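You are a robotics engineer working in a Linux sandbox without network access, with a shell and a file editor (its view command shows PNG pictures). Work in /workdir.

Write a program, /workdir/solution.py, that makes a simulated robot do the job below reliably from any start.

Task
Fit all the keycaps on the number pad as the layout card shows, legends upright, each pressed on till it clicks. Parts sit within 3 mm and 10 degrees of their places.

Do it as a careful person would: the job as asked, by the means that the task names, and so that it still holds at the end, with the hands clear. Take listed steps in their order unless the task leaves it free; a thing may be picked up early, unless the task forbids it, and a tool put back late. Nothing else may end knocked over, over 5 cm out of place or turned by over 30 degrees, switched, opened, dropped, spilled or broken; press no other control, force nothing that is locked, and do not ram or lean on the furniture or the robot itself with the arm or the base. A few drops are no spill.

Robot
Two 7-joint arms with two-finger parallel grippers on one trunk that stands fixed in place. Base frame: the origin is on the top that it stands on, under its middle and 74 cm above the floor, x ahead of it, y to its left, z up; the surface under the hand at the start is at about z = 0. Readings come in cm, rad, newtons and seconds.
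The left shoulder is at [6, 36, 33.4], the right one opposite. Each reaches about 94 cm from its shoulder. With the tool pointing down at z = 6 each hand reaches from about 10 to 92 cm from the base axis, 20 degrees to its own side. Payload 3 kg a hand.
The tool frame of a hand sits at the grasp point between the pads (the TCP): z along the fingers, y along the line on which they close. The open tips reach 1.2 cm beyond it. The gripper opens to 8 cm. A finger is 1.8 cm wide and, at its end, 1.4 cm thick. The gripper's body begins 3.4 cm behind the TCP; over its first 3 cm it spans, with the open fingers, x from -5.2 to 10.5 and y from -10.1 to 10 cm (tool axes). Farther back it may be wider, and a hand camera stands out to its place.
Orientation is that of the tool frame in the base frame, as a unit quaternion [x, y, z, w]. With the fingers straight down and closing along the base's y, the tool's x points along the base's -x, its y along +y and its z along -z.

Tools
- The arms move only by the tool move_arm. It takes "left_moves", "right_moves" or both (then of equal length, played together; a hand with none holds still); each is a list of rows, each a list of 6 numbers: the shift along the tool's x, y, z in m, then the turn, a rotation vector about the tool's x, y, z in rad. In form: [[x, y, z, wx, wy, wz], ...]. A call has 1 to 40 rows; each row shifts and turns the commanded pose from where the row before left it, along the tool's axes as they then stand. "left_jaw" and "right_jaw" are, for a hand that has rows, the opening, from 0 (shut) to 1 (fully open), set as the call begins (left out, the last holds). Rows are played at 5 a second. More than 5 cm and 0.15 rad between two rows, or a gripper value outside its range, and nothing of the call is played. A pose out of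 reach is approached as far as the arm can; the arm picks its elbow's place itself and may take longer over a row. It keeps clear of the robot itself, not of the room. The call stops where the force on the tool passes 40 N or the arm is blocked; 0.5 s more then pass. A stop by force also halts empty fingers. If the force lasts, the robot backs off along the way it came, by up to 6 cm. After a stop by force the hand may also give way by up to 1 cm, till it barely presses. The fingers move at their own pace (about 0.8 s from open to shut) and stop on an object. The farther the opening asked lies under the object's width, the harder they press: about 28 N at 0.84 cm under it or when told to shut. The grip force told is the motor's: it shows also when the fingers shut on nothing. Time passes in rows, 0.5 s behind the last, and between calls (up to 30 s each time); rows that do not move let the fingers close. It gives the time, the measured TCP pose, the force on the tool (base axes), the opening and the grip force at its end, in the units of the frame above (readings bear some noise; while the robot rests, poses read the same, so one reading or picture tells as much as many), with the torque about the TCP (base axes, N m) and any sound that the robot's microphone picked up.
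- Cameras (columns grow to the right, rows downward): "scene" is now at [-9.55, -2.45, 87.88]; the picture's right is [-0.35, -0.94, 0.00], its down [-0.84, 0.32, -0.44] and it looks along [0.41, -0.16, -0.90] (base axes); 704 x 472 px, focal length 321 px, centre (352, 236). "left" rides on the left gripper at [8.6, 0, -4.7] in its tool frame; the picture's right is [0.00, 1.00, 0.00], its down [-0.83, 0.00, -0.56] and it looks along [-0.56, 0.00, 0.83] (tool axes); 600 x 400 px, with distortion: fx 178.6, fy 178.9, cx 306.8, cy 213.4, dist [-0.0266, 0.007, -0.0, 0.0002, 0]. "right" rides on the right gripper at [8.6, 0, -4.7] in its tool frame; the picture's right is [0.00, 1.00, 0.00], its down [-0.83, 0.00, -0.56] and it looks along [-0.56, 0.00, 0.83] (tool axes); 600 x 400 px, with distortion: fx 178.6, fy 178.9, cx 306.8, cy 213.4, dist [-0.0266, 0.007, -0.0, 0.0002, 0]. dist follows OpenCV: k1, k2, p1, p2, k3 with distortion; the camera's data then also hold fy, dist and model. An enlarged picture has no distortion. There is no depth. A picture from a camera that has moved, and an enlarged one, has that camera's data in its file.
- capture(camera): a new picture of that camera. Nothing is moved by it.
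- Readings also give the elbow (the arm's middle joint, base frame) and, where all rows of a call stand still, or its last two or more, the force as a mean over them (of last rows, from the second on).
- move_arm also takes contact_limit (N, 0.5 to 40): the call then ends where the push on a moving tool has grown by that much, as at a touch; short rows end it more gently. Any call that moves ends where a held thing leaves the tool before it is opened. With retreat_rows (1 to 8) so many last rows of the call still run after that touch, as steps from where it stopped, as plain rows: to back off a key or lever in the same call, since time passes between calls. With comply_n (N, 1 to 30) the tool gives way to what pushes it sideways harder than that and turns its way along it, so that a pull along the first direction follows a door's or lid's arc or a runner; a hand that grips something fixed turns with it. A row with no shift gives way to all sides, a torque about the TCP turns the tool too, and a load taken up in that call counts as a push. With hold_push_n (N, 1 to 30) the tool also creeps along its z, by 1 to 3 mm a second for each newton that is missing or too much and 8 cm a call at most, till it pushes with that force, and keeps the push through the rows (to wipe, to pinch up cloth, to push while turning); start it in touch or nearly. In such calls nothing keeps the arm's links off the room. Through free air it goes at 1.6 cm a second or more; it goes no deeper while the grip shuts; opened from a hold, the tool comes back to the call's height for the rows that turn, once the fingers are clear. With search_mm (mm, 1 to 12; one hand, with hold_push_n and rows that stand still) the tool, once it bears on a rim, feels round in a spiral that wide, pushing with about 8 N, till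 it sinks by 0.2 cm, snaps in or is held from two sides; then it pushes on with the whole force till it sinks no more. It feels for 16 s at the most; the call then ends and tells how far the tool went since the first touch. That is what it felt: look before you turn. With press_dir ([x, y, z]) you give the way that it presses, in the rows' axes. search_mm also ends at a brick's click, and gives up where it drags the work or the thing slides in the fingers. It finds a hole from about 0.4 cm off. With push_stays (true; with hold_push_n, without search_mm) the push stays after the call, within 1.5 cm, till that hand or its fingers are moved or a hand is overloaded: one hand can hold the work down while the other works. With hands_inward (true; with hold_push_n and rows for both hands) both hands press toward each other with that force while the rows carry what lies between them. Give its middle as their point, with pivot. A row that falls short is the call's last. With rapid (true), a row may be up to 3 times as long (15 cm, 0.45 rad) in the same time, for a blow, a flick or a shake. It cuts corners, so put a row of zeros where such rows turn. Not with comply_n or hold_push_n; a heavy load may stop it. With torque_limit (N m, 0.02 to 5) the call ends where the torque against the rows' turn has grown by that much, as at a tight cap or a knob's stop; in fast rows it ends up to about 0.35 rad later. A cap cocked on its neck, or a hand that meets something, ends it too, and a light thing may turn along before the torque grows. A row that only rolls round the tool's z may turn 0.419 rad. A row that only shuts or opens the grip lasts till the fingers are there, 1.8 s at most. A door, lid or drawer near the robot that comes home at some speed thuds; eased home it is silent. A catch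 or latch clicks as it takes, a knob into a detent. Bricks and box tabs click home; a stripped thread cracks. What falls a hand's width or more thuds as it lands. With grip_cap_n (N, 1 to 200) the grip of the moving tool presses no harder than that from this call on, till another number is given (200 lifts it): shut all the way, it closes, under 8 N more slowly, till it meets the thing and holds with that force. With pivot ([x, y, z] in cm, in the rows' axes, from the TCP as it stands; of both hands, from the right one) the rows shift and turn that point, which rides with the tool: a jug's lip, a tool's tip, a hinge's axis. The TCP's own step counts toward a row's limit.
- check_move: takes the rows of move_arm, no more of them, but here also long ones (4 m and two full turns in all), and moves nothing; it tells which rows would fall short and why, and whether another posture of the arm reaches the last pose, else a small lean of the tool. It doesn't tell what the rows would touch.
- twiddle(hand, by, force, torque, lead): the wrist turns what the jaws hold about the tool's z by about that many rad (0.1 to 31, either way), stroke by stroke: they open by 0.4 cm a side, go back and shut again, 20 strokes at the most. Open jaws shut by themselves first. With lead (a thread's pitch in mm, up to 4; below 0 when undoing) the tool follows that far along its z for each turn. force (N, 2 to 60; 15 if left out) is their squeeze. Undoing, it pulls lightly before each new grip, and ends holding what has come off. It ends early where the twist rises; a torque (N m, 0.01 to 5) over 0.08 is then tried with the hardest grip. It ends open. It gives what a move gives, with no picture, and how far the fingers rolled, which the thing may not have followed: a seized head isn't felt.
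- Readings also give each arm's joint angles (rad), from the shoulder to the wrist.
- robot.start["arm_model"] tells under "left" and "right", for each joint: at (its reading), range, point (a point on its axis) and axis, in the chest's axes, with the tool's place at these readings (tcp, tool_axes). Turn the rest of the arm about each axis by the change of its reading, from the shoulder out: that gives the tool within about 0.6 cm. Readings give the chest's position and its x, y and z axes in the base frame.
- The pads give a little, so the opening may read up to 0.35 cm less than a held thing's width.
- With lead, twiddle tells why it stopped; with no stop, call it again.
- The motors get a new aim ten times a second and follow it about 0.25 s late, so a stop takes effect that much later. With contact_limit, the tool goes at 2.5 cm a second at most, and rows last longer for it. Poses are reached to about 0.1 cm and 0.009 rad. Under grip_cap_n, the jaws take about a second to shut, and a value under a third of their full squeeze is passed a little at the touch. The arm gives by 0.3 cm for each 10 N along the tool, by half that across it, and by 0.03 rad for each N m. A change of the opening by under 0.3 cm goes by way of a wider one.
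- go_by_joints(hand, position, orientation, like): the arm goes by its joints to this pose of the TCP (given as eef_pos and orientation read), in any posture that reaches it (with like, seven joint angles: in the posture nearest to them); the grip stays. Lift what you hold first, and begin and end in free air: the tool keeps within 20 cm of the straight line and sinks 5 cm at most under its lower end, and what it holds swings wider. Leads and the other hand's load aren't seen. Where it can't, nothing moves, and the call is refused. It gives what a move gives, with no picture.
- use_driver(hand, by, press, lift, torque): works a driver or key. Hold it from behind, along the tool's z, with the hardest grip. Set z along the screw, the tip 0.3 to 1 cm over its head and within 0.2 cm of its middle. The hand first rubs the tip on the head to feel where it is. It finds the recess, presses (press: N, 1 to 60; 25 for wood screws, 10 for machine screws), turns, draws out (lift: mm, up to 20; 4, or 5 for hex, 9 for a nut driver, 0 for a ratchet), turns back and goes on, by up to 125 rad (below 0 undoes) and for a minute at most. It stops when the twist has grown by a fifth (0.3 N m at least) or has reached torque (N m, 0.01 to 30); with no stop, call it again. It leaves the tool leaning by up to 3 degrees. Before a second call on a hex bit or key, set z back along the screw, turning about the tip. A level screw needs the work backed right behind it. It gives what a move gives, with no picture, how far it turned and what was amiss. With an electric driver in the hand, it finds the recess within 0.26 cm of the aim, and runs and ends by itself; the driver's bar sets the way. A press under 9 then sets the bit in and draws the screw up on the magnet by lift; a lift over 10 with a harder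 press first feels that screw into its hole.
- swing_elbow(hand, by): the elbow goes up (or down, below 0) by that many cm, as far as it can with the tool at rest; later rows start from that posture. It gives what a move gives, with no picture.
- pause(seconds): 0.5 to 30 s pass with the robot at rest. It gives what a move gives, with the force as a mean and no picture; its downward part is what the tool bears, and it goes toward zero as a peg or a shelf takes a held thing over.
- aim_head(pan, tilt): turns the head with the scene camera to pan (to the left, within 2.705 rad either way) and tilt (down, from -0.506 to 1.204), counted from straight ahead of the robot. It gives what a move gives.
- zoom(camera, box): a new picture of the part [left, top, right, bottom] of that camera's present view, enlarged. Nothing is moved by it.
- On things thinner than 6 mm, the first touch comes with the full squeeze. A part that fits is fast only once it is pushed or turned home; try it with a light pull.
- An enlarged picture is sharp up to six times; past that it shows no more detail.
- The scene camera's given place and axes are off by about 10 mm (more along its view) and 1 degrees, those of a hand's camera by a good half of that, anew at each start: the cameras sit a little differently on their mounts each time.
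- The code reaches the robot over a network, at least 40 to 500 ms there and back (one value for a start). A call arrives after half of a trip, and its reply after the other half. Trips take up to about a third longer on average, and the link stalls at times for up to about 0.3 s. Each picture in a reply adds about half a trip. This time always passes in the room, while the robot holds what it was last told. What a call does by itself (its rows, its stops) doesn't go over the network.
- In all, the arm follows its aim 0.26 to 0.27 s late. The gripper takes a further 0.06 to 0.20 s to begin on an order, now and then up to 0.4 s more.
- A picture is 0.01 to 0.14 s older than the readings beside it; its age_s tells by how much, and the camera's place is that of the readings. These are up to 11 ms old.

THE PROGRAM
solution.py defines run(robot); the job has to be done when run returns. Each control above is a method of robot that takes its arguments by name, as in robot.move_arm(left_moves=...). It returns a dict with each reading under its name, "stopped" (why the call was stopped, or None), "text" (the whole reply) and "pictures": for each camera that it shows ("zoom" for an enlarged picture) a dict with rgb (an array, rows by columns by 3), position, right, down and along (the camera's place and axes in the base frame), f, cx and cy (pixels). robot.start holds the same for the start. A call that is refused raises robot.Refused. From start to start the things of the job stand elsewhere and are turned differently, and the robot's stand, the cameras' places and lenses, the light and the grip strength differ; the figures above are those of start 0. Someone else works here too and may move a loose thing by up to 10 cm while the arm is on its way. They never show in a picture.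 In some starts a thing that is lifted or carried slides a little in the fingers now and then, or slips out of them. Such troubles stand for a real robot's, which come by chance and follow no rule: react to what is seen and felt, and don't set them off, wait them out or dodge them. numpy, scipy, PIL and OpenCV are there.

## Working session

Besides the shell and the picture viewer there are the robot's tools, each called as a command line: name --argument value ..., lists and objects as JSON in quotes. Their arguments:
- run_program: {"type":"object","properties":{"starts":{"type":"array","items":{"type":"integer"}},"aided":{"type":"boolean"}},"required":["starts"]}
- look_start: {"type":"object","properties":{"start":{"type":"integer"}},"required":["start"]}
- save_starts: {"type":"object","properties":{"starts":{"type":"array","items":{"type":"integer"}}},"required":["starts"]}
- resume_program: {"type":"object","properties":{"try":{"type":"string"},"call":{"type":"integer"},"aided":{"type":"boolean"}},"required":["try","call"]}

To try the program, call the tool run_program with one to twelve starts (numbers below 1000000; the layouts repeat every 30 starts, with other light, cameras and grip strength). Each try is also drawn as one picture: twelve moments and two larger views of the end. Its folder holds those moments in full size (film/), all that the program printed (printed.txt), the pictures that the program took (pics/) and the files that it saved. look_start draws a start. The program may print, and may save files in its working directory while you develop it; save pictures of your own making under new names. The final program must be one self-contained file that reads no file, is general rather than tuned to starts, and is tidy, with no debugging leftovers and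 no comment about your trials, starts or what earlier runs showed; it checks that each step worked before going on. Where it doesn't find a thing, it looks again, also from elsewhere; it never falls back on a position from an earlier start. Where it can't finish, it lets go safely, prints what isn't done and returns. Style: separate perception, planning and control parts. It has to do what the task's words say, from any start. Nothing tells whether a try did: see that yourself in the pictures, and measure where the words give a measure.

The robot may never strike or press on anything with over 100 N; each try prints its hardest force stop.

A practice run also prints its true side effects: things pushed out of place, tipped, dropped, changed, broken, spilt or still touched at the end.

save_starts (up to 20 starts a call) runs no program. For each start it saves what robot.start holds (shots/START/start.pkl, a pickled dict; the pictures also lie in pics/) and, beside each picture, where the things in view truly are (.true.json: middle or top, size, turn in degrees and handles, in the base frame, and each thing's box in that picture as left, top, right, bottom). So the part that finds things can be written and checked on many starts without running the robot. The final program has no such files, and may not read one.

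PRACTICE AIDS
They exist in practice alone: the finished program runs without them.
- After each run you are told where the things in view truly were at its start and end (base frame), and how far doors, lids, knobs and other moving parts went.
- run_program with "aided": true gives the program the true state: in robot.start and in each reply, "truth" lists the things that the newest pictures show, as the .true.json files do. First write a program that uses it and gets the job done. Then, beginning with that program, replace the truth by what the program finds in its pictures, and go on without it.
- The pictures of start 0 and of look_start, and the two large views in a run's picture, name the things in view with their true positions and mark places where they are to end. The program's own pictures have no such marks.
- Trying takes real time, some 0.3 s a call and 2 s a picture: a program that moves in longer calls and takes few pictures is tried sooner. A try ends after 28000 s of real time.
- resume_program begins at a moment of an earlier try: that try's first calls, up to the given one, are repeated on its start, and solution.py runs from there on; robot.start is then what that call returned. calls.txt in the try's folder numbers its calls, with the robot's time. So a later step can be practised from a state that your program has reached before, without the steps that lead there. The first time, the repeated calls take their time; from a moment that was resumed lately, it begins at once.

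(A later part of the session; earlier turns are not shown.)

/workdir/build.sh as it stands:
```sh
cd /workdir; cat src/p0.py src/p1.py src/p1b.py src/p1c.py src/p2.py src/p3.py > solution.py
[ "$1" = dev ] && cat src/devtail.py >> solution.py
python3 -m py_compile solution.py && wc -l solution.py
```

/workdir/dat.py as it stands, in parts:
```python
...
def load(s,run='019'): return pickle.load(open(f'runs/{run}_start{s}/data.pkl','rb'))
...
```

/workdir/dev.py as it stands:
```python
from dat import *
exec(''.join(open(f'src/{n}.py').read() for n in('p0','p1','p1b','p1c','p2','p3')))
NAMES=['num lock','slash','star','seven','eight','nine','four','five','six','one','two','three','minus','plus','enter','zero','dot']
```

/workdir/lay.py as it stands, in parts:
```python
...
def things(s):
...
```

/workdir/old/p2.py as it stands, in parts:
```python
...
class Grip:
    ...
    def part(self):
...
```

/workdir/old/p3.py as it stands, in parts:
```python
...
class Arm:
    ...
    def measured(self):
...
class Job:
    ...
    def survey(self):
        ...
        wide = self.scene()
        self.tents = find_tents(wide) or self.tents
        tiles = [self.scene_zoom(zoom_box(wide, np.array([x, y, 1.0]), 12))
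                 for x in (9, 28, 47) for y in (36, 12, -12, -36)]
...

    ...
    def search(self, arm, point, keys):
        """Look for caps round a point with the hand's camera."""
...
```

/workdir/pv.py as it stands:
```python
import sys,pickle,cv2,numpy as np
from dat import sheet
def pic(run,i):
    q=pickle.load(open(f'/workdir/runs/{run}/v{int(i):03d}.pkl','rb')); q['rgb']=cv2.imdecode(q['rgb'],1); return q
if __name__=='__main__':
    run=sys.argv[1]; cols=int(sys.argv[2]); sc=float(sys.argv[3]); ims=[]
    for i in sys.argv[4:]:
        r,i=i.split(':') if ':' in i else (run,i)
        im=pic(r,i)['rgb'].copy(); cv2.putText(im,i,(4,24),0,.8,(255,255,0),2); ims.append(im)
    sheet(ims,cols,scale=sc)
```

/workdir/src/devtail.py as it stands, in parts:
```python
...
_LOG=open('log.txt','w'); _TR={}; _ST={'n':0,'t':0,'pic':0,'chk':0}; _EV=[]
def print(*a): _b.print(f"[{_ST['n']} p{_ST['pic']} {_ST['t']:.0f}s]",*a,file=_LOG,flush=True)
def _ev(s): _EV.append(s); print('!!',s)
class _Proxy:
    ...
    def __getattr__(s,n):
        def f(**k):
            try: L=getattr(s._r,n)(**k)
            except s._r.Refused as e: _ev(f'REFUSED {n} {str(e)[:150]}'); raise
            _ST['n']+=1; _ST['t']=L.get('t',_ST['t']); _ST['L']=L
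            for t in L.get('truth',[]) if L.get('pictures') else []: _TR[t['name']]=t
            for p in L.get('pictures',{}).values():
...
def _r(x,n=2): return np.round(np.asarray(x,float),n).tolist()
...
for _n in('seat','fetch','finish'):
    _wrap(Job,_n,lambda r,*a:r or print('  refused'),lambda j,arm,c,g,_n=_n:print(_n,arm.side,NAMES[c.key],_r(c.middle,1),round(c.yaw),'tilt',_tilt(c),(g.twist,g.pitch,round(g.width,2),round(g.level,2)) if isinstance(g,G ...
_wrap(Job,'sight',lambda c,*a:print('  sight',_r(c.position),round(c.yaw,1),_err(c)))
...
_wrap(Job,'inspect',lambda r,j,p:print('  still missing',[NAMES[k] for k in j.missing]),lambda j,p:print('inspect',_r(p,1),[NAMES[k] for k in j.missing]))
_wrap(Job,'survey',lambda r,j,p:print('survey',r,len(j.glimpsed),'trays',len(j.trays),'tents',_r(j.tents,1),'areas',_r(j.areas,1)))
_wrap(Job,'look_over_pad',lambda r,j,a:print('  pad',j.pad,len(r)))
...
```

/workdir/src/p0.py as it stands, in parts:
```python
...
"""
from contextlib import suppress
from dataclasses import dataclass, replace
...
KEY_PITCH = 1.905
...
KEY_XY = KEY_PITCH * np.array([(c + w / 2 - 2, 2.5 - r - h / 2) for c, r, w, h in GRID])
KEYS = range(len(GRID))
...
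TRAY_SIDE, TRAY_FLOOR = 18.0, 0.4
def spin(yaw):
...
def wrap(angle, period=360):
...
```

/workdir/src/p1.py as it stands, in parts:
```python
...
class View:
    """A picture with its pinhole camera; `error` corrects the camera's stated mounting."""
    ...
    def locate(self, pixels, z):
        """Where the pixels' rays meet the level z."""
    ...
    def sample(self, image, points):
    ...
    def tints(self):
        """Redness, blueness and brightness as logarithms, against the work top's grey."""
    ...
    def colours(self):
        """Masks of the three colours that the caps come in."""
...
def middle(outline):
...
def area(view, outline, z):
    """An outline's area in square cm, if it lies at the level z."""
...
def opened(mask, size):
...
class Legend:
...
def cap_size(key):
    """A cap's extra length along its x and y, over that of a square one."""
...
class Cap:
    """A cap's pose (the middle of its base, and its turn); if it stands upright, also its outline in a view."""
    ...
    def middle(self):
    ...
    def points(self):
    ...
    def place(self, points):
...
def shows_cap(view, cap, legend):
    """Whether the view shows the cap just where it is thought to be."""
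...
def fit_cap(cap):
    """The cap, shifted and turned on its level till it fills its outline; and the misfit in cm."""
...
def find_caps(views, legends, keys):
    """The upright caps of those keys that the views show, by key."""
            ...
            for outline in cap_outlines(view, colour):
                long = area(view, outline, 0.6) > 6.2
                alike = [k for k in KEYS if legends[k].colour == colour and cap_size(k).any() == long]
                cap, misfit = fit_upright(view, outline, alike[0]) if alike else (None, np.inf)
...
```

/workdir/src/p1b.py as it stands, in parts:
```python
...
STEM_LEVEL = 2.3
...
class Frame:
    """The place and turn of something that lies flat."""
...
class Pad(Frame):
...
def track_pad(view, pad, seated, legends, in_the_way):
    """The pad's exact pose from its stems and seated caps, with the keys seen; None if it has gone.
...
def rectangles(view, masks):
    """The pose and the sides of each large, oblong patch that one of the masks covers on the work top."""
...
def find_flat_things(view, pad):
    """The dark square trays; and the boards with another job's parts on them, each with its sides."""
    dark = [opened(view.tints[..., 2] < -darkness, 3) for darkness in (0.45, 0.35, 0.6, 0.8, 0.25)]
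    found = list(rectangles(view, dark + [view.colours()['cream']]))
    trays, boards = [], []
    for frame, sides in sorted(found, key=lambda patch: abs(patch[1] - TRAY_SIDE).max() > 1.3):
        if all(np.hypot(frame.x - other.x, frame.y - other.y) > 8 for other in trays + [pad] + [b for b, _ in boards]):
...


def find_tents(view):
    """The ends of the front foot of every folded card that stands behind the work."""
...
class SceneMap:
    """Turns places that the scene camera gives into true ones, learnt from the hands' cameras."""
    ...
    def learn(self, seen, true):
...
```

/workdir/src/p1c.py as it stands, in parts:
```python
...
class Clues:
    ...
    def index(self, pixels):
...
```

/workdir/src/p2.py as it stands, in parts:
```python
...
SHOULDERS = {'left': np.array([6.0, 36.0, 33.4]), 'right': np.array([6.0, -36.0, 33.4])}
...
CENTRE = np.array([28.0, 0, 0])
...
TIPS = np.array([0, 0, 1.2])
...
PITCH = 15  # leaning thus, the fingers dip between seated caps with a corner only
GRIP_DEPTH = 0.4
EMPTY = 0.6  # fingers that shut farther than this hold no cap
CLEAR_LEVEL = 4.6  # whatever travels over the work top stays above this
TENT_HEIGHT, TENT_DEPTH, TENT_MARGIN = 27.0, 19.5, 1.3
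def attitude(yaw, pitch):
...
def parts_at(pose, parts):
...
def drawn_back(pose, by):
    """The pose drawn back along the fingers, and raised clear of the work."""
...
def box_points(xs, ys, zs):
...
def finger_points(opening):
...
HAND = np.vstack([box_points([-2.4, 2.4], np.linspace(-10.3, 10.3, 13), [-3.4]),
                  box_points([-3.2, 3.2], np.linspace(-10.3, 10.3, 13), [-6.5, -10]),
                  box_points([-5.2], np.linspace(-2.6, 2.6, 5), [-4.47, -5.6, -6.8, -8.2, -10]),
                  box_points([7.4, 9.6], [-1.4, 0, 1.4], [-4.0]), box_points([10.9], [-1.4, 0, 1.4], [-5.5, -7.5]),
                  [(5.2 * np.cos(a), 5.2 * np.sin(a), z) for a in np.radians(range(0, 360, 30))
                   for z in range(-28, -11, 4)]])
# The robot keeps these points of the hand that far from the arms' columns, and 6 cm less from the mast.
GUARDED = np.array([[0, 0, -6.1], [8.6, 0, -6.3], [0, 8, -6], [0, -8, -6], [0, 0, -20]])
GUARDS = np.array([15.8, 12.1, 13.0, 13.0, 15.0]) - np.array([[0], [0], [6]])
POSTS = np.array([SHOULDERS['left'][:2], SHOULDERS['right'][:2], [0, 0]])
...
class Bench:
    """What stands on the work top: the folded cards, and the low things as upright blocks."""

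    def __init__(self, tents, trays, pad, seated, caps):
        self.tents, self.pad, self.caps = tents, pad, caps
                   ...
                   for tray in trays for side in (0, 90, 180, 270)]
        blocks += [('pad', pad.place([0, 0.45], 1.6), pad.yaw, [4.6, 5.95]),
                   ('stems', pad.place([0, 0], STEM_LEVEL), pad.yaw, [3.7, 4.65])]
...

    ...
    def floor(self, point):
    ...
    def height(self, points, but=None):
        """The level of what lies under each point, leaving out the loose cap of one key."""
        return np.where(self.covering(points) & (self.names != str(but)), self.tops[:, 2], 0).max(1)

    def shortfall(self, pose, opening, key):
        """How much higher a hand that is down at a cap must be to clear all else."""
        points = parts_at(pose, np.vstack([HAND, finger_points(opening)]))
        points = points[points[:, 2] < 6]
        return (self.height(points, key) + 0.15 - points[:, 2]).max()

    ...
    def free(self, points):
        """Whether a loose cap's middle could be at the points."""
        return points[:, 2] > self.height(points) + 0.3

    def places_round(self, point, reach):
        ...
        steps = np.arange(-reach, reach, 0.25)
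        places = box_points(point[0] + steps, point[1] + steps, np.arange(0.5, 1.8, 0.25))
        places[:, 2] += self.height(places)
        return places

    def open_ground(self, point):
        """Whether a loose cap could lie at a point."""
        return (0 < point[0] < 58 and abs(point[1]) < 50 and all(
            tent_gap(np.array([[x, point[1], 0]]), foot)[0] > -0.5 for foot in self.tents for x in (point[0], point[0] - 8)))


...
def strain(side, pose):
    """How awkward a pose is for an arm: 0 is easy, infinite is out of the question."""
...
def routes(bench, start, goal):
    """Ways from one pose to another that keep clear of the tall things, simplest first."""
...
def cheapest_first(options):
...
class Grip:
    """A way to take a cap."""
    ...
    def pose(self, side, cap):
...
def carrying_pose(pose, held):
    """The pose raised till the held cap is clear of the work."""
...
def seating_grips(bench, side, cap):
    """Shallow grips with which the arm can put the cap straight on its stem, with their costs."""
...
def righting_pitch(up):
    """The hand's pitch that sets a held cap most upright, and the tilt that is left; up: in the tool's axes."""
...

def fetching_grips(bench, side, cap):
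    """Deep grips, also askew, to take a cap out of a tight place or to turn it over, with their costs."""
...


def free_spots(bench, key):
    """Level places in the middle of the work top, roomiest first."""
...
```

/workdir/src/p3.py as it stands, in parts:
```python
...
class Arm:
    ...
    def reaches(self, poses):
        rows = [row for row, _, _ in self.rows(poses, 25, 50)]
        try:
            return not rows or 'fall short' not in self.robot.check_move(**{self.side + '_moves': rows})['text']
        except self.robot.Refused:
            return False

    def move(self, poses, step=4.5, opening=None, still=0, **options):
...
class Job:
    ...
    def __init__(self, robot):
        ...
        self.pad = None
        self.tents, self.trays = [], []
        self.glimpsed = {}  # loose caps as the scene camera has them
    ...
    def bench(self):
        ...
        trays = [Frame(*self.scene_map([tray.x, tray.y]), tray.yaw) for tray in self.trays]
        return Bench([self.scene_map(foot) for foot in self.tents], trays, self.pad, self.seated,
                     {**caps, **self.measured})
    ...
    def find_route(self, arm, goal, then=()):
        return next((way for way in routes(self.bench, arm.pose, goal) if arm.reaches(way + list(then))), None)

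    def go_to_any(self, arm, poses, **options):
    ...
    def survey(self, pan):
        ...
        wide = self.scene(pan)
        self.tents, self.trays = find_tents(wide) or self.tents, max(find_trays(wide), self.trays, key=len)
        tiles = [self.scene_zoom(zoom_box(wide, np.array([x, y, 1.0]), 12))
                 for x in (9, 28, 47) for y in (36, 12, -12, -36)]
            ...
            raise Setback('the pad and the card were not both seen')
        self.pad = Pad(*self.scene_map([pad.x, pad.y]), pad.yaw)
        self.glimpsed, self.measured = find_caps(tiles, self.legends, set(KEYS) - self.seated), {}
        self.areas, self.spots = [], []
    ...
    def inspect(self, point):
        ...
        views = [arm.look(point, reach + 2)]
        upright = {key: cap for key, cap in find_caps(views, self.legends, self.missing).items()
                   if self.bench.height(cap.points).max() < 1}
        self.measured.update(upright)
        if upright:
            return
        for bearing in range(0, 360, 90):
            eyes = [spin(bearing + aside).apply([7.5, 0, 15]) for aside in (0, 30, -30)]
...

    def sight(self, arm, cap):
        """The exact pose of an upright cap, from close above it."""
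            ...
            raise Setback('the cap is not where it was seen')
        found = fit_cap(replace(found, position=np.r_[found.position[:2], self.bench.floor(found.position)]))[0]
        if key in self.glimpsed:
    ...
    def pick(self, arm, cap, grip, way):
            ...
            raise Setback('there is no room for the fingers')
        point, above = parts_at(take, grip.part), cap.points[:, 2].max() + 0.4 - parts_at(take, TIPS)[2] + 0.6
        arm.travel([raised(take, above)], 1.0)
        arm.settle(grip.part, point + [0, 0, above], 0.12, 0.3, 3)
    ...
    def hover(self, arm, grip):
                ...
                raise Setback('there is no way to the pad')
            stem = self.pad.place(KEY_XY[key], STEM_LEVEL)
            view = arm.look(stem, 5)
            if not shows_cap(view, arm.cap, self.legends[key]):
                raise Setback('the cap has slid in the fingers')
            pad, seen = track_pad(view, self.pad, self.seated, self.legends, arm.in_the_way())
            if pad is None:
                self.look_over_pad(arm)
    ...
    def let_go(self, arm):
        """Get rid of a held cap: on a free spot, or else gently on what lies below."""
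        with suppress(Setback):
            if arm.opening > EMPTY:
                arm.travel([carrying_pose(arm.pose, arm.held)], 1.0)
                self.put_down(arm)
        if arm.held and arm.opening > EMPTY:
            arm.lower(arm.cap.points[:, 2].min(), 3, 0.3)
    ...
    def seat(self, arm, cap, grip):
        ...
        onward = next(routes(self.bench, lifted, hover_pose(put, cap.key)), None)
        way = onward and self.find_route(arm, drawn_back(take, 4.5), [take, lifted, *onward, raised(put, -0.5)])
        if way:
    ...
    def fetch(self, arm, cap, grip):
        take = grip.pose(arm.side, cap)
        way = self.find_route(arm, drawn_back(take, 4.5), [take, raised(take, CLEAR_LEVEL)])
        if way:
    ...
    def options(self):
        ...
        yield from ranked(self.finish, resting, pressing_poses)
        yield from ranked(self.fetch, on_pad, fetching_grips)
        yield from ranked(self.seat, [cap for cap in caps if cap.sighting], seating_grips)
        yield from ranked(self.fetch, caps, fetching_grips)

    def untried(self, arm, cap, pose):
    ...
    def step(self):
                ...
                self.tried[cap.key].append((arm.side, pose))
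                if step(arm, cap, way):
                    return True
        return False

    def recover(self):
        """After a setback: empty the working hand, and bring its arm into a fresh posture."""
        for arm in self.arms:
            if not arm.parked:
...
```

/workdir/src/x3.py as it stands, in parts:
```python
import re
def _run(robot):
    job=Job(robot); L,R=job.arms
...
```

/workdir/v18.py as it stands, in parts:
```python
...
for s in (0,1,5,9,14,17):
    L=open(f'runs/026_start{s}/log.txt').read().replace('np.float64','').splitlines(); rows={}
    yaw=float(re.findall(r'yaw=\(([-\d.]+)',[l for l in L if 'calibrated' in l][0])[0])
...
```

View /workdir/pics/m.png

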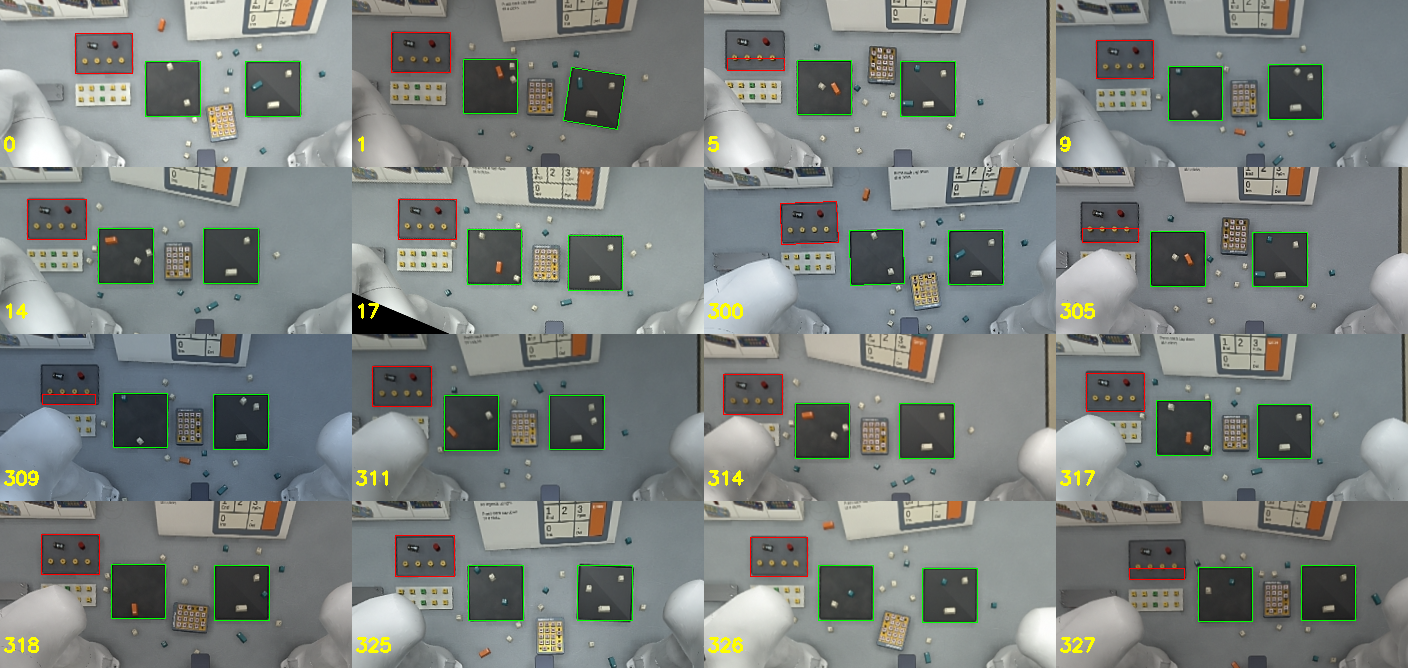

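```bash
cd /workdir; python3 - <<'E'
s=open('src/p1b.py').read()
s=s.replace('''    dark = [opened(view.tints[..., 2] < -darkness, 3) for darkness in (0.45, 0.35, 0.6, 0.8, 0.25)]
    found = list(rectangles(view, dark + [view.colours()['cream']]))
''','''    red, blue, light = np.moveaxis(view.tints, 2, 0)
    dark = [opened(light < -darkness, 3) for darkness in (0.45, 0.35, 0.6, 0.8, 0.25)]
    pale = [(red - blue > warmth) & (light > 0) | (abs(red - blue) > 0.2) for warmth in (0.035, 0.06)]
    found = rectangles(view, dark + pale)
''').replace("key=lambda patch: abs(patch[1] - TRAY_SIDE).max() > 1.3):","key=lambda patch: (abs(patch[1] - TRAY_SIDE).max() > 1.3) * (1 + 1 / patch[1].prod())):")
open('src/p1b.py','w').write(s)
E
cat >> v17.py <<'E'
for s,v in W:
    tr,bo=find_flat_things(v,Frame(0,0,0)); b=max(bo,key=lambda b:b[1].prod())[0]
    g=np.dstack([*np.meshgrid(np.linspace(-1,1,5)+b.x-13.6,np.linspace(-8,0,20)+b.y),np.full((20,5),.3)])
    print(s,np.median(v.sample(v.tints,g).reshape(-1,3),0).round(2),end='; ')
E
python3 v17.py
```

```text
0 2 [(42, 32, 19.0, 13.2), (29, 32, 18.0, 7.5)]
1 2 [(43, 44, 19.5, 13.5), (30, 45, 18.6, 7.6), (26, 59, 7.8, 7.8)]
5 2 [(43, 49, 19.8, 13.8), (30, 49, 16.6, 7.1)]
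9 2 [(40, 43, 13.5, 18.7), (27, 44, 7.2, 17.8)]
14 2 [(43, 48, 19.5, 13.8), (29, 48, 17.5, 6.8)]
17 2 [(43, 41, 19.2, 13.7), (30, 42, 18.0, 7.5)]
300 2 [(42, 31, 18.5, 13.5), (29, 32, 17.2, 7.2)]
305 2 [(42, 48, 19.2, 13.5)]
309 2 [(43, 43, 19.2, 13.5)]
311 2 [(43, 50, 19.8, 13.5)]
314 2 [(40, 50, 19.8, 13.8)]
317 2 [(41, 47, 19.2, 13.5), (28, 44, 10.5, 7.2)]
318 2 [(42, 43, 19.2, 13.2)]
325 2 [(42, 42, 19.5, 14.0), (28, 42, 16.5, 6.8)]
326 2 [(42, 41, 18.8, 13.2)]
327 2 [(41, 33, 18.5, 12.8), (27, 33, 17.5, 7.0)]
0 [ 0.04 -0.07  0.22]; 1 [ 0.03 -0.06  0.28]; 5 [ 0.04 -0.06  0.24]; 9 [ 0.05 -0.08  0.21]; 14 [ 0.04 -0.07  0.25]; 17 [ 0.04 -0.06  0.25]; 300 [ 0.04 -0.07  0.23]; 305 [ 0.04 -0.02  0.39]; 309 [ 0.04 -0.07  0.24]; 311 [ 0.04 -0.03  0.35]; 314 [ 0.03 -0.02  0.23]; 317 [ 0.05 -0.07  0.25]; 318 [ 0.04 -0.06  0.29]; 325 [ 0.04 -0.07  0.22]; 326 [ 0.04 -0.06  0.24]; 327 [ 0.04 -0.07  0.28]; 
```

View /workdir/pics/m.png

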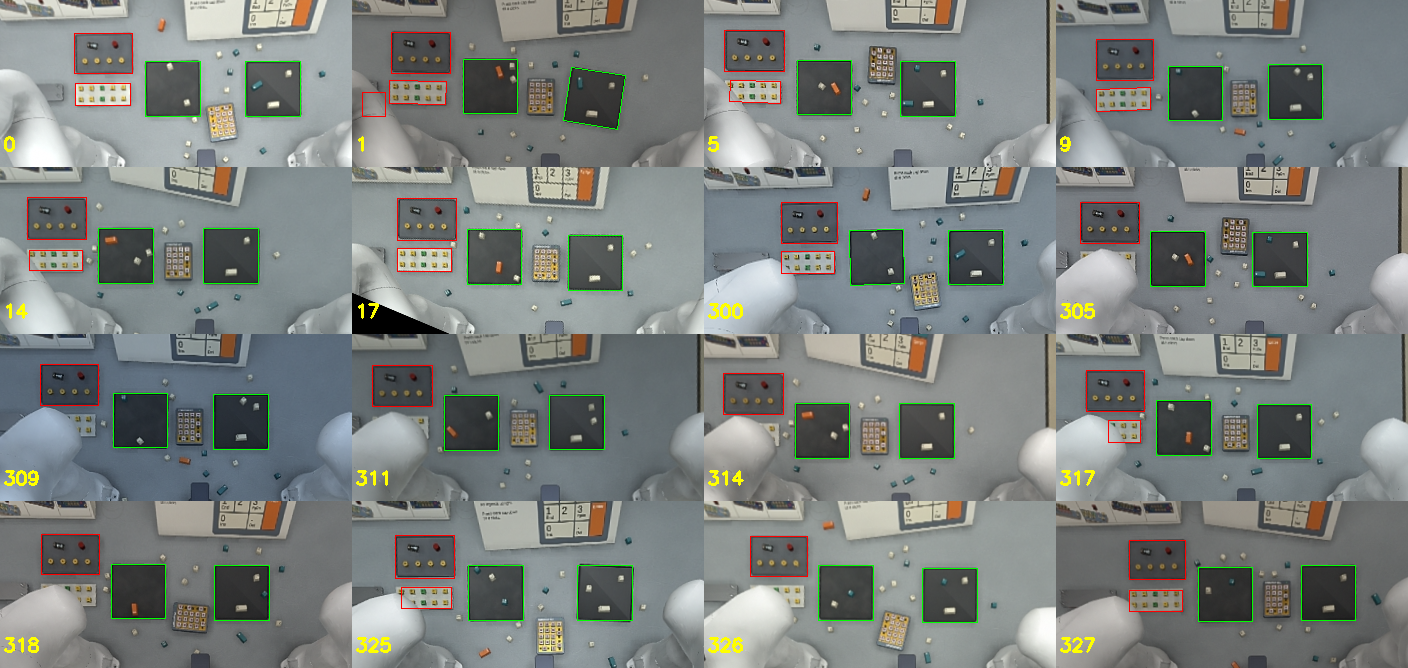

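```bash
cd /workdir; grep -m2 -A4 -E "seat .* dot" runs/026_start17/log.txt | sed 's/np.float64//g' | cut -c1-150; cat > v20.py <<'E'
from dev import *
from pv import pic
import glob
n=len(glob.glob('runs/026_start17/v*.pkl')); out=[]
for i in range(20,n+1):
    q=pickle.load(open(f'runs/026_start17/v{i:03d}.pkl','rb'))
    if q['position'][2]<30:
        ax=np.array([q[k] for k in('right','down','along')]); l=ax@(np.array([31.5,36,0])-q['position']); px=l[:2]/l[2]*q['f']+[q['cx'],q['cy']]
        if l[2]>0 and 60<px[0]<540 and 40<px[1]<360: out.append((i,np.round(q['position']).tolist(),round(q['f']/l[2])))
print(out[:25])
E
python3 v20.py
```

```text
[489 p93 706s] seat right dot [33.3, 34.1, 0.8] -10 tilt 0 (180, 15, (1.4), 0.17)
[492 p94 716s]   sight [33.48, 34.25, 0.0] -8.3 ('err', [-0.02, 0.15, -0.03], (0.7), 'tilt', 0)
[494 p94 720s]     lower 5 False pinch 0.81 F [1.0, -0.6, -0.4] 
[497 p94 726s]   held [-0.94, -0.0, 1.95] opening 1.3
[500 p95 730s]   shows False 0.43 [0.0, -0.09, -0.0] ('err', [-0.03, 0.05, 0.23], (0.5), 'tilt', 1)
--
[514 p96 751s] seat right dot [16.1, 8.0, 0.8] -90 tilt 0 (270, 15, (1.4), 0.17)
[517 p97 756s]   sight [16.04, 7.99, 0.0] -89.6 ('err', [-0.06, 0.19, -0.03], (0.4), 'tilt', 0)
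[521 p97 763s]     lower 5 False pinch 0.72 F [-0.7, -1.1, 0.1] 
[523 p97 767s]   held [-0.94, 0.0, 1.88] opening 1.42
[526 p98 769s]   shows False 0.68 [-0.03, 0.15, -0.0] ('err', [-0.06, -0.03, -0.04], (0.1), 'tilt', 1)
[(88, [35.0, 22.0, 24.0], 11), (94, [40.0, 33.0, 13.0], 48)]
```

```bash
cd /workdir; python3 pv.py 026_start17 2 1.1 94 88
```

```text
(no output)
```

View /workdir/pics/m.png

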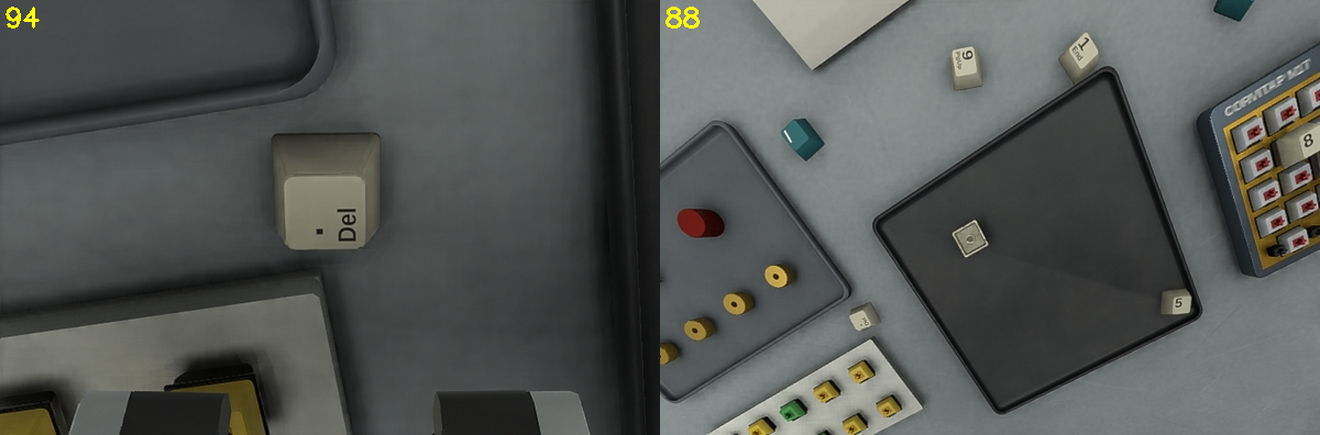

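```bash
cd /workdir; python3 - <<'E'
def edit(f,*pairs):
    s=open(f).read()
    for a,b in pairs:
        assert s.count(a)==1,(f,a,s.count(a)); s=s.replace(a,b)
    open(f,'w').write(s)
edit('src/p0.py',('from contextlib import','import re\nfrom contextlib import'))
edit('src/p1.py',
("                long = area(view, outline, 0.6) > 6.2\n","                long = max(cv2.minAreaRect(view.locate(outline, 0.6)[:, :2].astype(np.float32))[1]) > 3.15\n"))
edit('src/p2.py',
("""GUARDED = np.array([[0, 0, -6.1], [8.6, 0, -6.3], [0, 8, -6], [0, -8, -6], [0, 0, -20]])
GUARDS = np.array([15.8, 12.1, 13.0, 13.0, 15.0]) - np.array([[0], [0], [6]])""",
"""GUARDED = np.array([[0, 0, -6.3], [9.9, 0, -6.3], [0, 8.4, -5.5], [0, -8.4, -5.5], [0, 0, -20]])
GUARDS = np.array([15.6, 10.85, 12.4, 12.4, 15.0]) - np.array([[0], [0], [6]])"""),
("def __init__(self, tents, trays, pad, seated, caps):","def __init__(self, tents, trays, boards, pad, seated, caps):"),
("        blocks += [('pad',","""        blocks += [('board', board.place([0, 0], level), board.yaw, sides / 2 - inset)
                   for board, sides in boards for level, inset in ((0.65, -0.2), (2.6, 1.1))]
        blocks += [('pad',"""),
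("leaving out the loose cap of one key.","leaving out one block: the stems, or a key's loose cap."),
("return points[:, 2] > self.height(points) + 0.3","return points[:, 2] > self.height(points, 'stems') + 0.3"),
("""        places = box_points(point[0] + steps, point[1] + steps, np.arange(0.5, 1.8, 0.25))
        places[:, 2] += self.height(places)
        return places
""","""        places = box_points(point[0] + steps, point[1] + steps, np.arange(0.5, 2.6, 0.25))
        places[:, 2] += self.height(places, 'stems')
        return places[places[:, 2] < self.height(places) + 1.8]
"""),
("return (0 < point[0] < 58 and abs(point[1]) < 50 and all(","return (0 < point[0] < 58 and abs(point[1]) < 50 and self.height(point)[0] != 2.6 and all("),
)
s=open('src/p2.py').read()
a=s.index('def fetching_grips'); b=s.index('def free_spots')
s=s[:a]+'''def low_corner(pitch, inset):
    """The point of the fingers that lies level with their lowest corner, that far in from it."""
    return TIPS + np.sign(pitch) * (attitude(0, pitch).inv().apply([-inset, 0, 0]) - [0.9, 0, 0])


def fetching_grips(bench, side, cap):
    """Deep grips, also askew, to take a cap out of a tight place or to turn it over, with their costs.

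    The fingers bite with their low corners: whole tips would span the cap's rounded edges and squeeze it out.
    """
    axes, highest = cap.turn.as_matrix(), min(cap.points[:, 2].max() - cap.middle[2] - 0.28, 0.45)
    leans = [(pitch, 0.2) for pitch in (PITCH, -14, 28, 40) + (() if cap.sighting else (-28,))]
    if (np.linalg.norm(POSTS - cap.middle[:2], axis=1) < GUARDS[:, 0]).any():
        leans += [(pitch, inset) for pitch in range(44, 57) for inset in (0.2, 0.4)]
    for twist in range(0, 360, 15):
        closing = spin(cap.yaw + twist).apply([0, 1, 0])
        askew = np.degrees(np.arccos(min(abs(closing @ axes).max(), 1)))
        lengthwise = abs(closing @ axes[:, :2]) @ cap_size(cap.key) / KEY_PITCH
        if lengthwise > 0.6 and askew > 25:
            continue
        width = np.ptp(cap.points @ closing) + (0 if cap.sighting else 0.2)
        for pitch, inset in leans:
            grip = Grip(twist, pitch, width, low_corner(pitch, inset), -0.15, 3)
            take = grip.pose(side, cap)
            room = bench.room(take, grip.opening)
            if room > -0.5:
                grip.level += max(0, bench.shortfall(take, grip.opening, cap.key))
                if grip.level < highest and bench.room(drawn_back(take, SIGHTING), grip.opening) > -0.5:
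                    tilt = righting_pitch(attitude(*take[3:]).inv().apply(axes[:, 2]))[1]
                    yield (strain(side, take) + max(0, 2.5 - room) + (1 + askew) * inset / 3 + 3 * inset
                           + abs(pitch) / 40 + tilt / 20 + 4 * grip.level + lengthwise * axes[2, 2]), grip


'''+s[b:]
s=s.replace("GRIP_DEPTH = 0.4\n","GRIP_DEPTH = 0.4\nSIGHTING = 4.5  # this far back from a grip, the hand's camera sees the cap best\n")
open('src/p2.py','w').write(s)
edit('src/p3.py',
('''        rows = [row for row, _, _ in self.rows(poses, 25, 50)]
        try:
            return not rows or 'fall short' not in self.robot.check_move(**{self.side + '_moves': rows})['text']
        except self.robot.Refused:
            return False
''','''        """How many of the poses the arm would get to, one after the other."""
        rows = [row for row, _, _ in self.rows(poses, 25, 50)]
        try:
            answer = self.robot.check_move(**{self.side + '_moves': rows})['text'] if rows else ''
        except self.robot.Refused:
            return 0
        if 'fall short' not in answer:
            return len(poses)
        first = int(re.search(r'\\d+', answer + ' 0')[0])
        return sum(len(self.rows(poses[:count], 25, 50)) < first for count in range(1, len(poses)))
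'''),
("        return next((way for way in routes(self.bench, arm.pose, goal) if arm.reaches(way + list(then))), None)\n",
'''        """A way to the goal from which the arm can go on through further poses, or None."""
        for way in routes(self.bench, arm.pose, goal):
            reached = arm.reaches(way + list(then))
            if reached >= len(way):
                return way if reached == len(way) + len(then) else None
        return None
'''),
("self.tents, self.trays = [], []","self.tents, self.trays, self.boards = [], [], []"),
("""        return Bench([self.scene_map(foot) for foot in self.tents], trays, self.pad, self.seated,""",
"""        boards = [(Frame(*self.scene_map([board.x, board.y]), board.yaw), sides) for board, sides in self.boards]
        return Bench([self.scene_map(foot) for foot in self.tents], trays, boards, self.pad, self.seated,"""),
("        self.tents, self.trays = find_tents(wide) or self.tents, max(find_trays(wide), self.trays, key=len)\n","        self.tents = find_tents(wide) or self.tents\n"),
("        self.pad = Pad(*self.scene_map([pad.x, pad.y]), pad.yaw)\n","""        trays, boards = find_flat_things(wide, pad)
        self.trays, self.boards = max(trays, self.trays, key=len), max(boards, self.boards, key=len)
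        self.pad = Pad(*self.scene_map([pad.x, pad.y]), pad.yaw)
"""),
("""        upright = {key: cap for key, cap in find_caps(views, self.legends, self.missing).items()
                   if self.bench.height(cap.points).max() < 1}
        self.measured.update(upright)
        if upright:
            return
""","""        upright = [self.on_floor(cap) for cap in find_caps(views, self.legends, self.missing).values()
                   if self.bench.height(cap.points).max() < 1.5]
        self.measured.update({cap.key: cap for cap in upright})
        if upright:
            return
"""),
("    def sight(self, arm, cap):","""    def on_floor(self, cap):
        \"\"\"An upright cap fitted anew, at the level of what it stands on.\"\"\"
        return fit_cap(replace(cap, position=np.r_[cap.position[:2], self.bench.floor(cap.position)]))[0]

    def sight(self, arm, cap):"""),
("fit_cap(replace(found, position=np.r_[found.position[:2], self.bench.floor(found.position)]))[0]","self.on_floor(found)"),
("        point, above = parts_at(take, grip.part), cap.points[:, 2].max() + 0.4 - parts_at(take, TIPS)[2] + 0.6\n",
 "        point = parts_at(take, grip.part)\n        above = cap.points[:, 2].max() + 0.7 - point[2]\n"),
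("""            stem = self.pad.place(KEY_XY[key], STEM_LEVEL)
            view = arm.look(stem, 5)
            if not shows_cap(view, arm.cap, self.legends[key]):
                raise Setback('the cap has slid in the fingers')
            pad, seen = track_pad(view, self.pad, self.seated, self.legends, arm.in_the_way())
""","""            if arm.opening < grip.width - 0.12:
                raise Setback('the cap has slid in the fingers')
            stem = self.pad.place(KEY_XY[key], STEM_LEVEL)
            pad, seen = track_pad(arm.look(stem, 5), self.pad, self.seated, self.legends, arm.in_the_way())
"""),
("""        with suppress(Setback):
            if arm.opening > EMPTY:
                arm.travel([carrying_pose(arm.pose, arm.held)], 1.0)
                self.put_down(arm)
""","""        with suppress(Setback):
            arm.move([carrying_pose(arm.pose, arm.held)], 1.0, still=4)
            if arm.opening > EMPTY:
                self.put_down(arm)
"""),
("self.find_route(arm, drawn_back(take, 4.5), [take, lifted,","self.find_route(arm, drawn_back(take, SIGHTING), [take, lifted,"),
("self.find_route(arm, drawn_back(take, 4.5), [take, raised","self.find_route(arm, drawn_back(take, SIGHTING), [take, raised"),
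("""        yield from ranked(self.fetch, on_pad, fetching_grips)
        yield from ranked(self.seat, [cap for cap in caps if cap.sighting], seating_grips)
        yield from ranked(self.fetch, caps, fetching_grips)
""","""        for cap in on_pad:
            yield from ranked(self.fetch, [cap], fetching_grips)
        yield from ranked(self.seat, [cap for cap in caps if cap.sighting], seating_grips)
        for cap in sorted(caps, key=lambda cap: np.linalg.norm(cap.middle - CENTRE)):
            if cap.key in self.measured:
                yield from ranked(self.fetch, [cap], fetching_grips)
"""),
("""                if step(arm, cap, way):
                    return True
        return False
""","""                if step(arm, cap, way):
                    return True
        for key in list(self.glimpsed)[:1]:
            self.spots.append(self.bench.caps[key].middle)
            self.forget(key)
        return bool(self.spots)
"""),
)
edit('src/devtail.py',
("def print(*a): _b.print(f\"[{_ST['n']} p{_ST['pic']} {_ST['t']:.0f}s]\",*a,file=_LOG,flush=True)","np.set_printoptions(legacy='1.25'); _T0=_time.time()\ndef print(*a): _b.print(f\"[{_ST['n']} p{_ST['pic']} {_ST['t']:.0f}s]\",*a,file=_LOG,flush=True)"),
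("            try: L=getattr","            if _time.time()-_T0>3000: raise TimeoutError('dev time cap')\n            if n=='go_by_joints' and _ST.get('L',{}).get(k['hand']+'_eef_pos',[0,0,40])[2]<25: _ev('low swing '+str(_ST['L'][k['hand']+'_eef_pos']))\n            try: L=getattr"),
("_ST['L']=L\n","_ST['L']=L if 'left_eef_pos' in L else _ST.get('L',{})\n"),
("(g.twist,g.pitch,round(g.width,2),round(g.level,2))","(g.twist,g.pitch,round(g.width,2),round(g.level,2),_r(g.part[0]))"),
("'tents',_r(j.tents,1)","'boards',len(j.boards),'tents',_r(j.tents,1)"),
)
E
python3 -c "import numpy;print(numpy.__version__)"
cat > v15.py <<'E'
from dev import *
from pv import pic
import time,lay
print(low_corner(15,.2),low_corner(-14,.2),low_corner(52,.4))
for s in (0,5,9,14,17,324,327,303,321,313,320):
    T0=lay.things(s%30); p=T0['number pad']; pad=Pad(*p['centre'][:2],p['yaw'])
    caps={k:Cap(k,np.array(T0[n+' keycap']['centre'])-[0,0,.6],spin(T0[n+' keycap']['yaw']),(1,1)) for k,n in enumerate(NAMES) if n+' keycap' in T0}
    tents,trays,boards=[],[],[]
    if s<30:
        vs=[View(pic(f'026_start{s}',i)) for i in range(1,20)]; i=max(i for i,v in enumerate(vs) if v.f<400 and v.position[2]>70); wide=vs[i]
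        L=[Legend(*l) for l in pickle.load(open(f'runs/026_start{s}/legends.pkl','rb'))]
        seen=find_caps(vs[i+1:i+13],L,set(KEYS)); M=SceneMap()
        for k in seen:
            if k in caps: M.learn(seen[k].position,caps[k].position)
        tents=[M(f) for f in find_tents(wide)]; trays,boards=find_flat_things(wide,pad)
        trays=[Frame(*M([t.x,t.y]),t.yaw) for t in trays]; boards=[(Frame(*M([t.x,t.y]),t.yaw),sd) for t,sd in boards]
        print(s,len(seen),'seen')
    B=Bench(tents,trays,boards,pad,set(),caps)
    for k,c in caps.items():
        if not any(cheapest_first(seating_grips(B,sd,c)) for sd in SHOULDERS):
            t=time.time(); o=cheapest_first([(cost,sd,g) for sd in SHOULDERS for cost,g in fetching_grips(B,sd,c)])
            print(s,NAMES[k],c.middle[:2],len(o),round(time.time()-t,1),[(round(float(cost),1),sd[0],round(wrap(c.yaw+g.twist)),g.pitch,round(float(g.level),2),round(float(B.room(g.pose(sd,c))/3),2)) for cost,sd,g in o[:4]])
E
python3 v15.py
```

```text
2.3.5
[-0.70681483  0.          1.25176381] [0.70594085 0.         1.24838438] [-0.65373541  0.          1.5152043 ]
0 17 seen
0 slash [ 41.2 -10.5] 24 0.4 [(2.7, 'l', -161, 40, -0.15, 0.62), (3.0, 'l', -146, 40, -0.15, 0.2), (3.1, 'l', -176, 40, -0.15, 0.84), (3.3, 'r', -176, 40, -0.15, 0.84)]
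0 eight [ 6.2 -6.5] 100 4.4 [(1.1, 'l', -49, 40, -0.15, 0.89), (1.3, 'l', 131, -14, -0.15, 0.52), (2.1, 'l', -64, 40, -0.15, 1.12), (2.1, 'l', -34, 40, -0.15, 1.0)]
0 four [ 42.6 -17.9] 10 0.4 [(2.5, 'l', -168, 40, -0.15, 0.35), (2.8, 'r', 12, -14, -0.15, 0.05), (3.0, 'l', 12, -14, -0.15, 0.05), (3.3, 'l', 177, 40, -0.15, 0.43)]
0 one [7.8 6.3] 39 0.6 [(0.5, 'r', -121, -14, -0.15, 1.51), (1.1, 'l', -31, 40, -0.15, 0.93), (1.4, 'r', -136, -14, -0.15, 1.56), (1.4, 'r', 74, 15, -0.15, 0.91)]
0 enter [50.7 13.8] 18 0.4 [(3.0, 'l', -92, -14, -0.15, 0.61), (3.9, 'r', 148, 28, -0.15, 0.2), (4.0, 'r', 148, 40, -0.15, 0.27), (4.8, 'l', 73, 28, -0.15, 0.27)]
5 17 seen
5 slash [29.9 14.9] 47 1.0 [(1.3, 'l', -125, 40, -0.1, 3.62), (1.4, 'r', 70, 15, -0.15, 2.65), (1.8, 'r', 70, 28, -0.15, 2.49), (1.9, 'l', -125, 28, 0.06, 3.43)]
5 eight [ 14.4 -19.6] 36 0.7 [(0.4, 'l', -112, -14, -0.15, 3.96), (1.4, 'l', -97, -14, -0.15, 3.9), (1.4, 'l', -127, -14, -0.15, 3.95), (1.5, 'r', 68, 40, -0.15, 4.34)]
5 six [13.3 26. ] 158 4.2 [(3.0, 'l', -51, 52, -0.15, 0.99), (3.0, 'l', -51, 53, -0.15, 1.22), (3.0, 'l', -51, 54, -0.15, 1.45), (3.0, 'l', -51, 55, -0.15, 1.68)]
9 17 seen
9 star [ 12.  -25.5] 153 4.4 [(2.2, 'r', 33, 53, -0.15, 0.97), (2.2, 'r', 33, 54, -0.15, 1.17), (2.2, 'r', 33, 55, -0.15, 1.38), (2.4, 'r', 33, 52, -0.15, 0.77)]
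9 two [ 44.2 -16.3] 40 0.6 [(1.1, 'l', -168, 40, -0.15, 0.82), (1.5, 'r', 12, -14, -0.15, 0.47), (1.7, 'l', 12, -14, -0.15, 0.47), (2.3, 'l', 177, 40, -0.15, 0.75)]
9 three [ 3.8 24.8] 77 3.3 [(3.8, 'l', -66, 55, -0.15, 0.69), (3.9, 'l', -66, 56, -0.03, 0.88), (4.2, 'r', -141, 55, -0.15, 0.68), (4.4, 'l', -66, 54, -0.15, 0.5)]
9 plus [ 7.4 -7.3] 21 0.4 [(0.4, 'l', 132, -14, -0.15, 1.93), (1.1, 'l', -48, 40, -0.15, 2.3), (1.7, 'l', 147, -14, -0.15, 1.91), (1.9, 'l', 117, -14, -0.15, 1.88)]
14 17 seen
14 slash [17.3 33.9] 43 2.6 [(5.0, 'l', -33, 55, 0.25, 0.78), (5.1, 'l', -33, 54, 0.13, 0.57), (5.3, 'l', -33, 53, 0.0, 0.36), (5.4, 'l', -33, 52, -0.12, 0.15)]
14 eight [ 4.2 22. ] 189 4.0 [(3.2, 'r', -132, 44, -0.15, 1.4), (3.2, 'r', -132, 45, -0.15, 1.57), (3.2, 'r', -132, 46, -0.15, 1.74), (3.2, 'r', -132, 47, -0.15, 1.92)]
17 17 seen
17 num lock [17.8 35.8] 18 3.3 [(5.6, 'l', 49, 52, -0.15, 0.13), (5.7, 'l', 49, 53, -0.04, 0.22), (5.8, 'l', 49, 51, -0.15, 0.05), (6.1, 'l', 49, 50, -0.15, -0.04)]
17 nine [42.9 19.1] 23 0.5 [(2.1, 'r', 159, 40, -0.15, 0.48), (2.4, 'l', -21, -14, -0.15, 0.16), (2.5, 'r', 174, 40, -0.15, 0.69), (2.8, 'l', -6, -14, -0.15, 0.37)]
17 one [40. 13.] 14 0.6 [(1.4, 'l', -4, -14, -0.15, 1.26), (1.4, 'r', -4, -14, -0.15, 1.26), (1.8, 'r', 176, 28, -0.15, 0.85), (2.0, 'l', 176, 28, -0.15, 0.85)]
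17 two [42.3  2.7] 22 0.5 [(1.6, 'r', 167, 40, -0.15, 0.65), (1.9, 'l', -13, -14, -0.15, 0.35), (1.9, 'r', -13, -14, -0.15, 0.35), (2.0, 'l', 167, 40, -0.15, 0.65)]
324 enter [ 9.1 25.1] 35 1.9 [(3.7, 'l', -92, 56, -0.03, 0.84), (3.9, 'l', -92, 55, -0.15, 0.62), (3.9, 'l', -92, 55, -0.15, 0.81), (4.4, 'l', -92, 56, -0.03, 1.03)]
327 four [  7.8 -24.9] 61 2.5 [(2.9, 'r', 86, 56, -0.03, 0.77), (3.1, 'r', 86, 55, -0.15, 0.54), (3.1, 'r', 86, 55, -0.15, 0.74), (3.4, 'r', 86, 56, -0.03, 0.97)]
327 minus [  8.4 -19.2] 23 0.5 [(0.4, 'l', -105, -14, -0.15, 2.5), (1.4, 'l', -90, -14, -0.15, 2.5), (1.4, 'l', -120, -14, -0.15, 2.43), (1.8, 'r', 75, 40, -0.15, 2.9)]
327 enter [5.9 7.2] 231 2.9 [(0.5, 'r', -144, -14, -0.15, 0.82), (1.1, 'r', 36, 40, -0.15, 1.37), (1.2, 'r', 36, 44, -0.15, 2.2), (1.2, 'r', 36, 45, -0.15, 2.41)]
303 star [ 17.3 -31. ] 233 3.0 [(2.0, 'r', 33, 52, -0.15, 0.97), (2.0, 'r', 33, 53, -0.15, 1.2), (2.2, 'r', 33, 54, -0.1, 1.43), (2.3, 'r', 33, 51, -0.15, 0.75)]
321 one [16.8 22.2] 30 0.4 [(0.4, 'r', 126, -14, -0.15, 3.06), (1.4, 'r', 141, -14, -0.15, 3.04), (1.4, 'r', 111, -14, -0.15, 3.02), (1.7, 'l', -54, 40, -0.15, 3.42)]
321 plus [ 11.3 -24.9] 90 1.8 [(2.0, 'r', 71, 52, -0.15, 0.91), (2.0, 'r', 71, 53, -0.15, 1.14), (2.1, 'r', 71, 54, -0.15, 1.37), (2.1, 'r', 71, 55, -0.15, 1.6)]
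313 num lock [11.4 24.4] 169 2.9 [(2.6, 'l', -54, 50, -0.15, 1.16), (2.6, 'l', -54, 51, -0.15, 1.39), (2.6, 'l', -54, 52, -0.15, 1.61), (2.6, 'l', -54, 53, -0.15, 1.84)]
320 eight [ 23.2 -32. ] 31 0.5 [(1.0, 'l', -175, -14, -0.15, 3.19), (1.7, 'r', 5, 40, -0.15, 3.6), (1.8, 'l', -160, -14, -0.15, 3.19), (2.1, 'l', 170, -14, -0.15, 3.11)]
320 nine [15.1 26.8] 240 3.2 [(2.1, 'l', -16, 50, -0.15, 1.23), (2.1, 'l', -16, 51, -0.15, 1.43), (2.1, 'l', -16, 52, -0.15, 1.62), (2.1, 'l', -16, 53, -0.15, 1.82)]
320 six [20.4 32.9] 273 4.6 [(1.8, 'l', 15, 50, -0.15, 3.0), (1.8, 'l', 15, 51, -0.15, 3.2), (1.8, 'l', 15, 52, -0.15, 3.4), (1.8, 'l', 15, 53, -0.15, 3.6)]
```

```bash
cd /workdir; python3 - <<'E'
s=open('src/p2.py').read()
a="""        points = parts_at(pose, np.vstack([HAND, finger_points(opening)]))
        points = points[points[:, 2] < 6]
"""
b="""        points = np.vstack([parts_at(pose, HAND) - [0, 0, 0.1], parts_at(pose, finger_points(opening))])
        points = points[points[:, 2] < 6]
"""
assert a in s; s=s.replace(a,b).replace("low_corner(pitch, inset), -0.15, 3)","low_corner(pitch, inset), -0.1, 3)")
open('src/p2.py','w').write(s)
E
cat > sm.py <<'E'
import sys,re,glob,collections
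for d in sorted(glob.glob(f'/workdir/runs/{sys.argv[1]}_start*')):
    L=open(d+'/log.txt').read().splitlines(); c=collections.Counter()
    for l in L:
        if '!!' in l: c[re.sub(r'stopped in row \d+ \(\w+ hand\): |setback: |\[.*\]|the (left|right) arm was ','',l.split('!! ')[1])[:38]]+=1
    n=lambda w:sum(('] '+w) in l for l in L)
    print(d.split('_')[-1],'seat',n('seat'),'fetch',n('fetch'),'ref',n('  refused'),'insp',n('inspect'),'scan',n('scan'),'surv',n('survey'),'|',L[-2][-60:] if len(L)>1 else '',L[-1].split('] ')[-1]); print('     ',dict(c))
E
sh build.sh dev
```

```text
1752 solution.py
```

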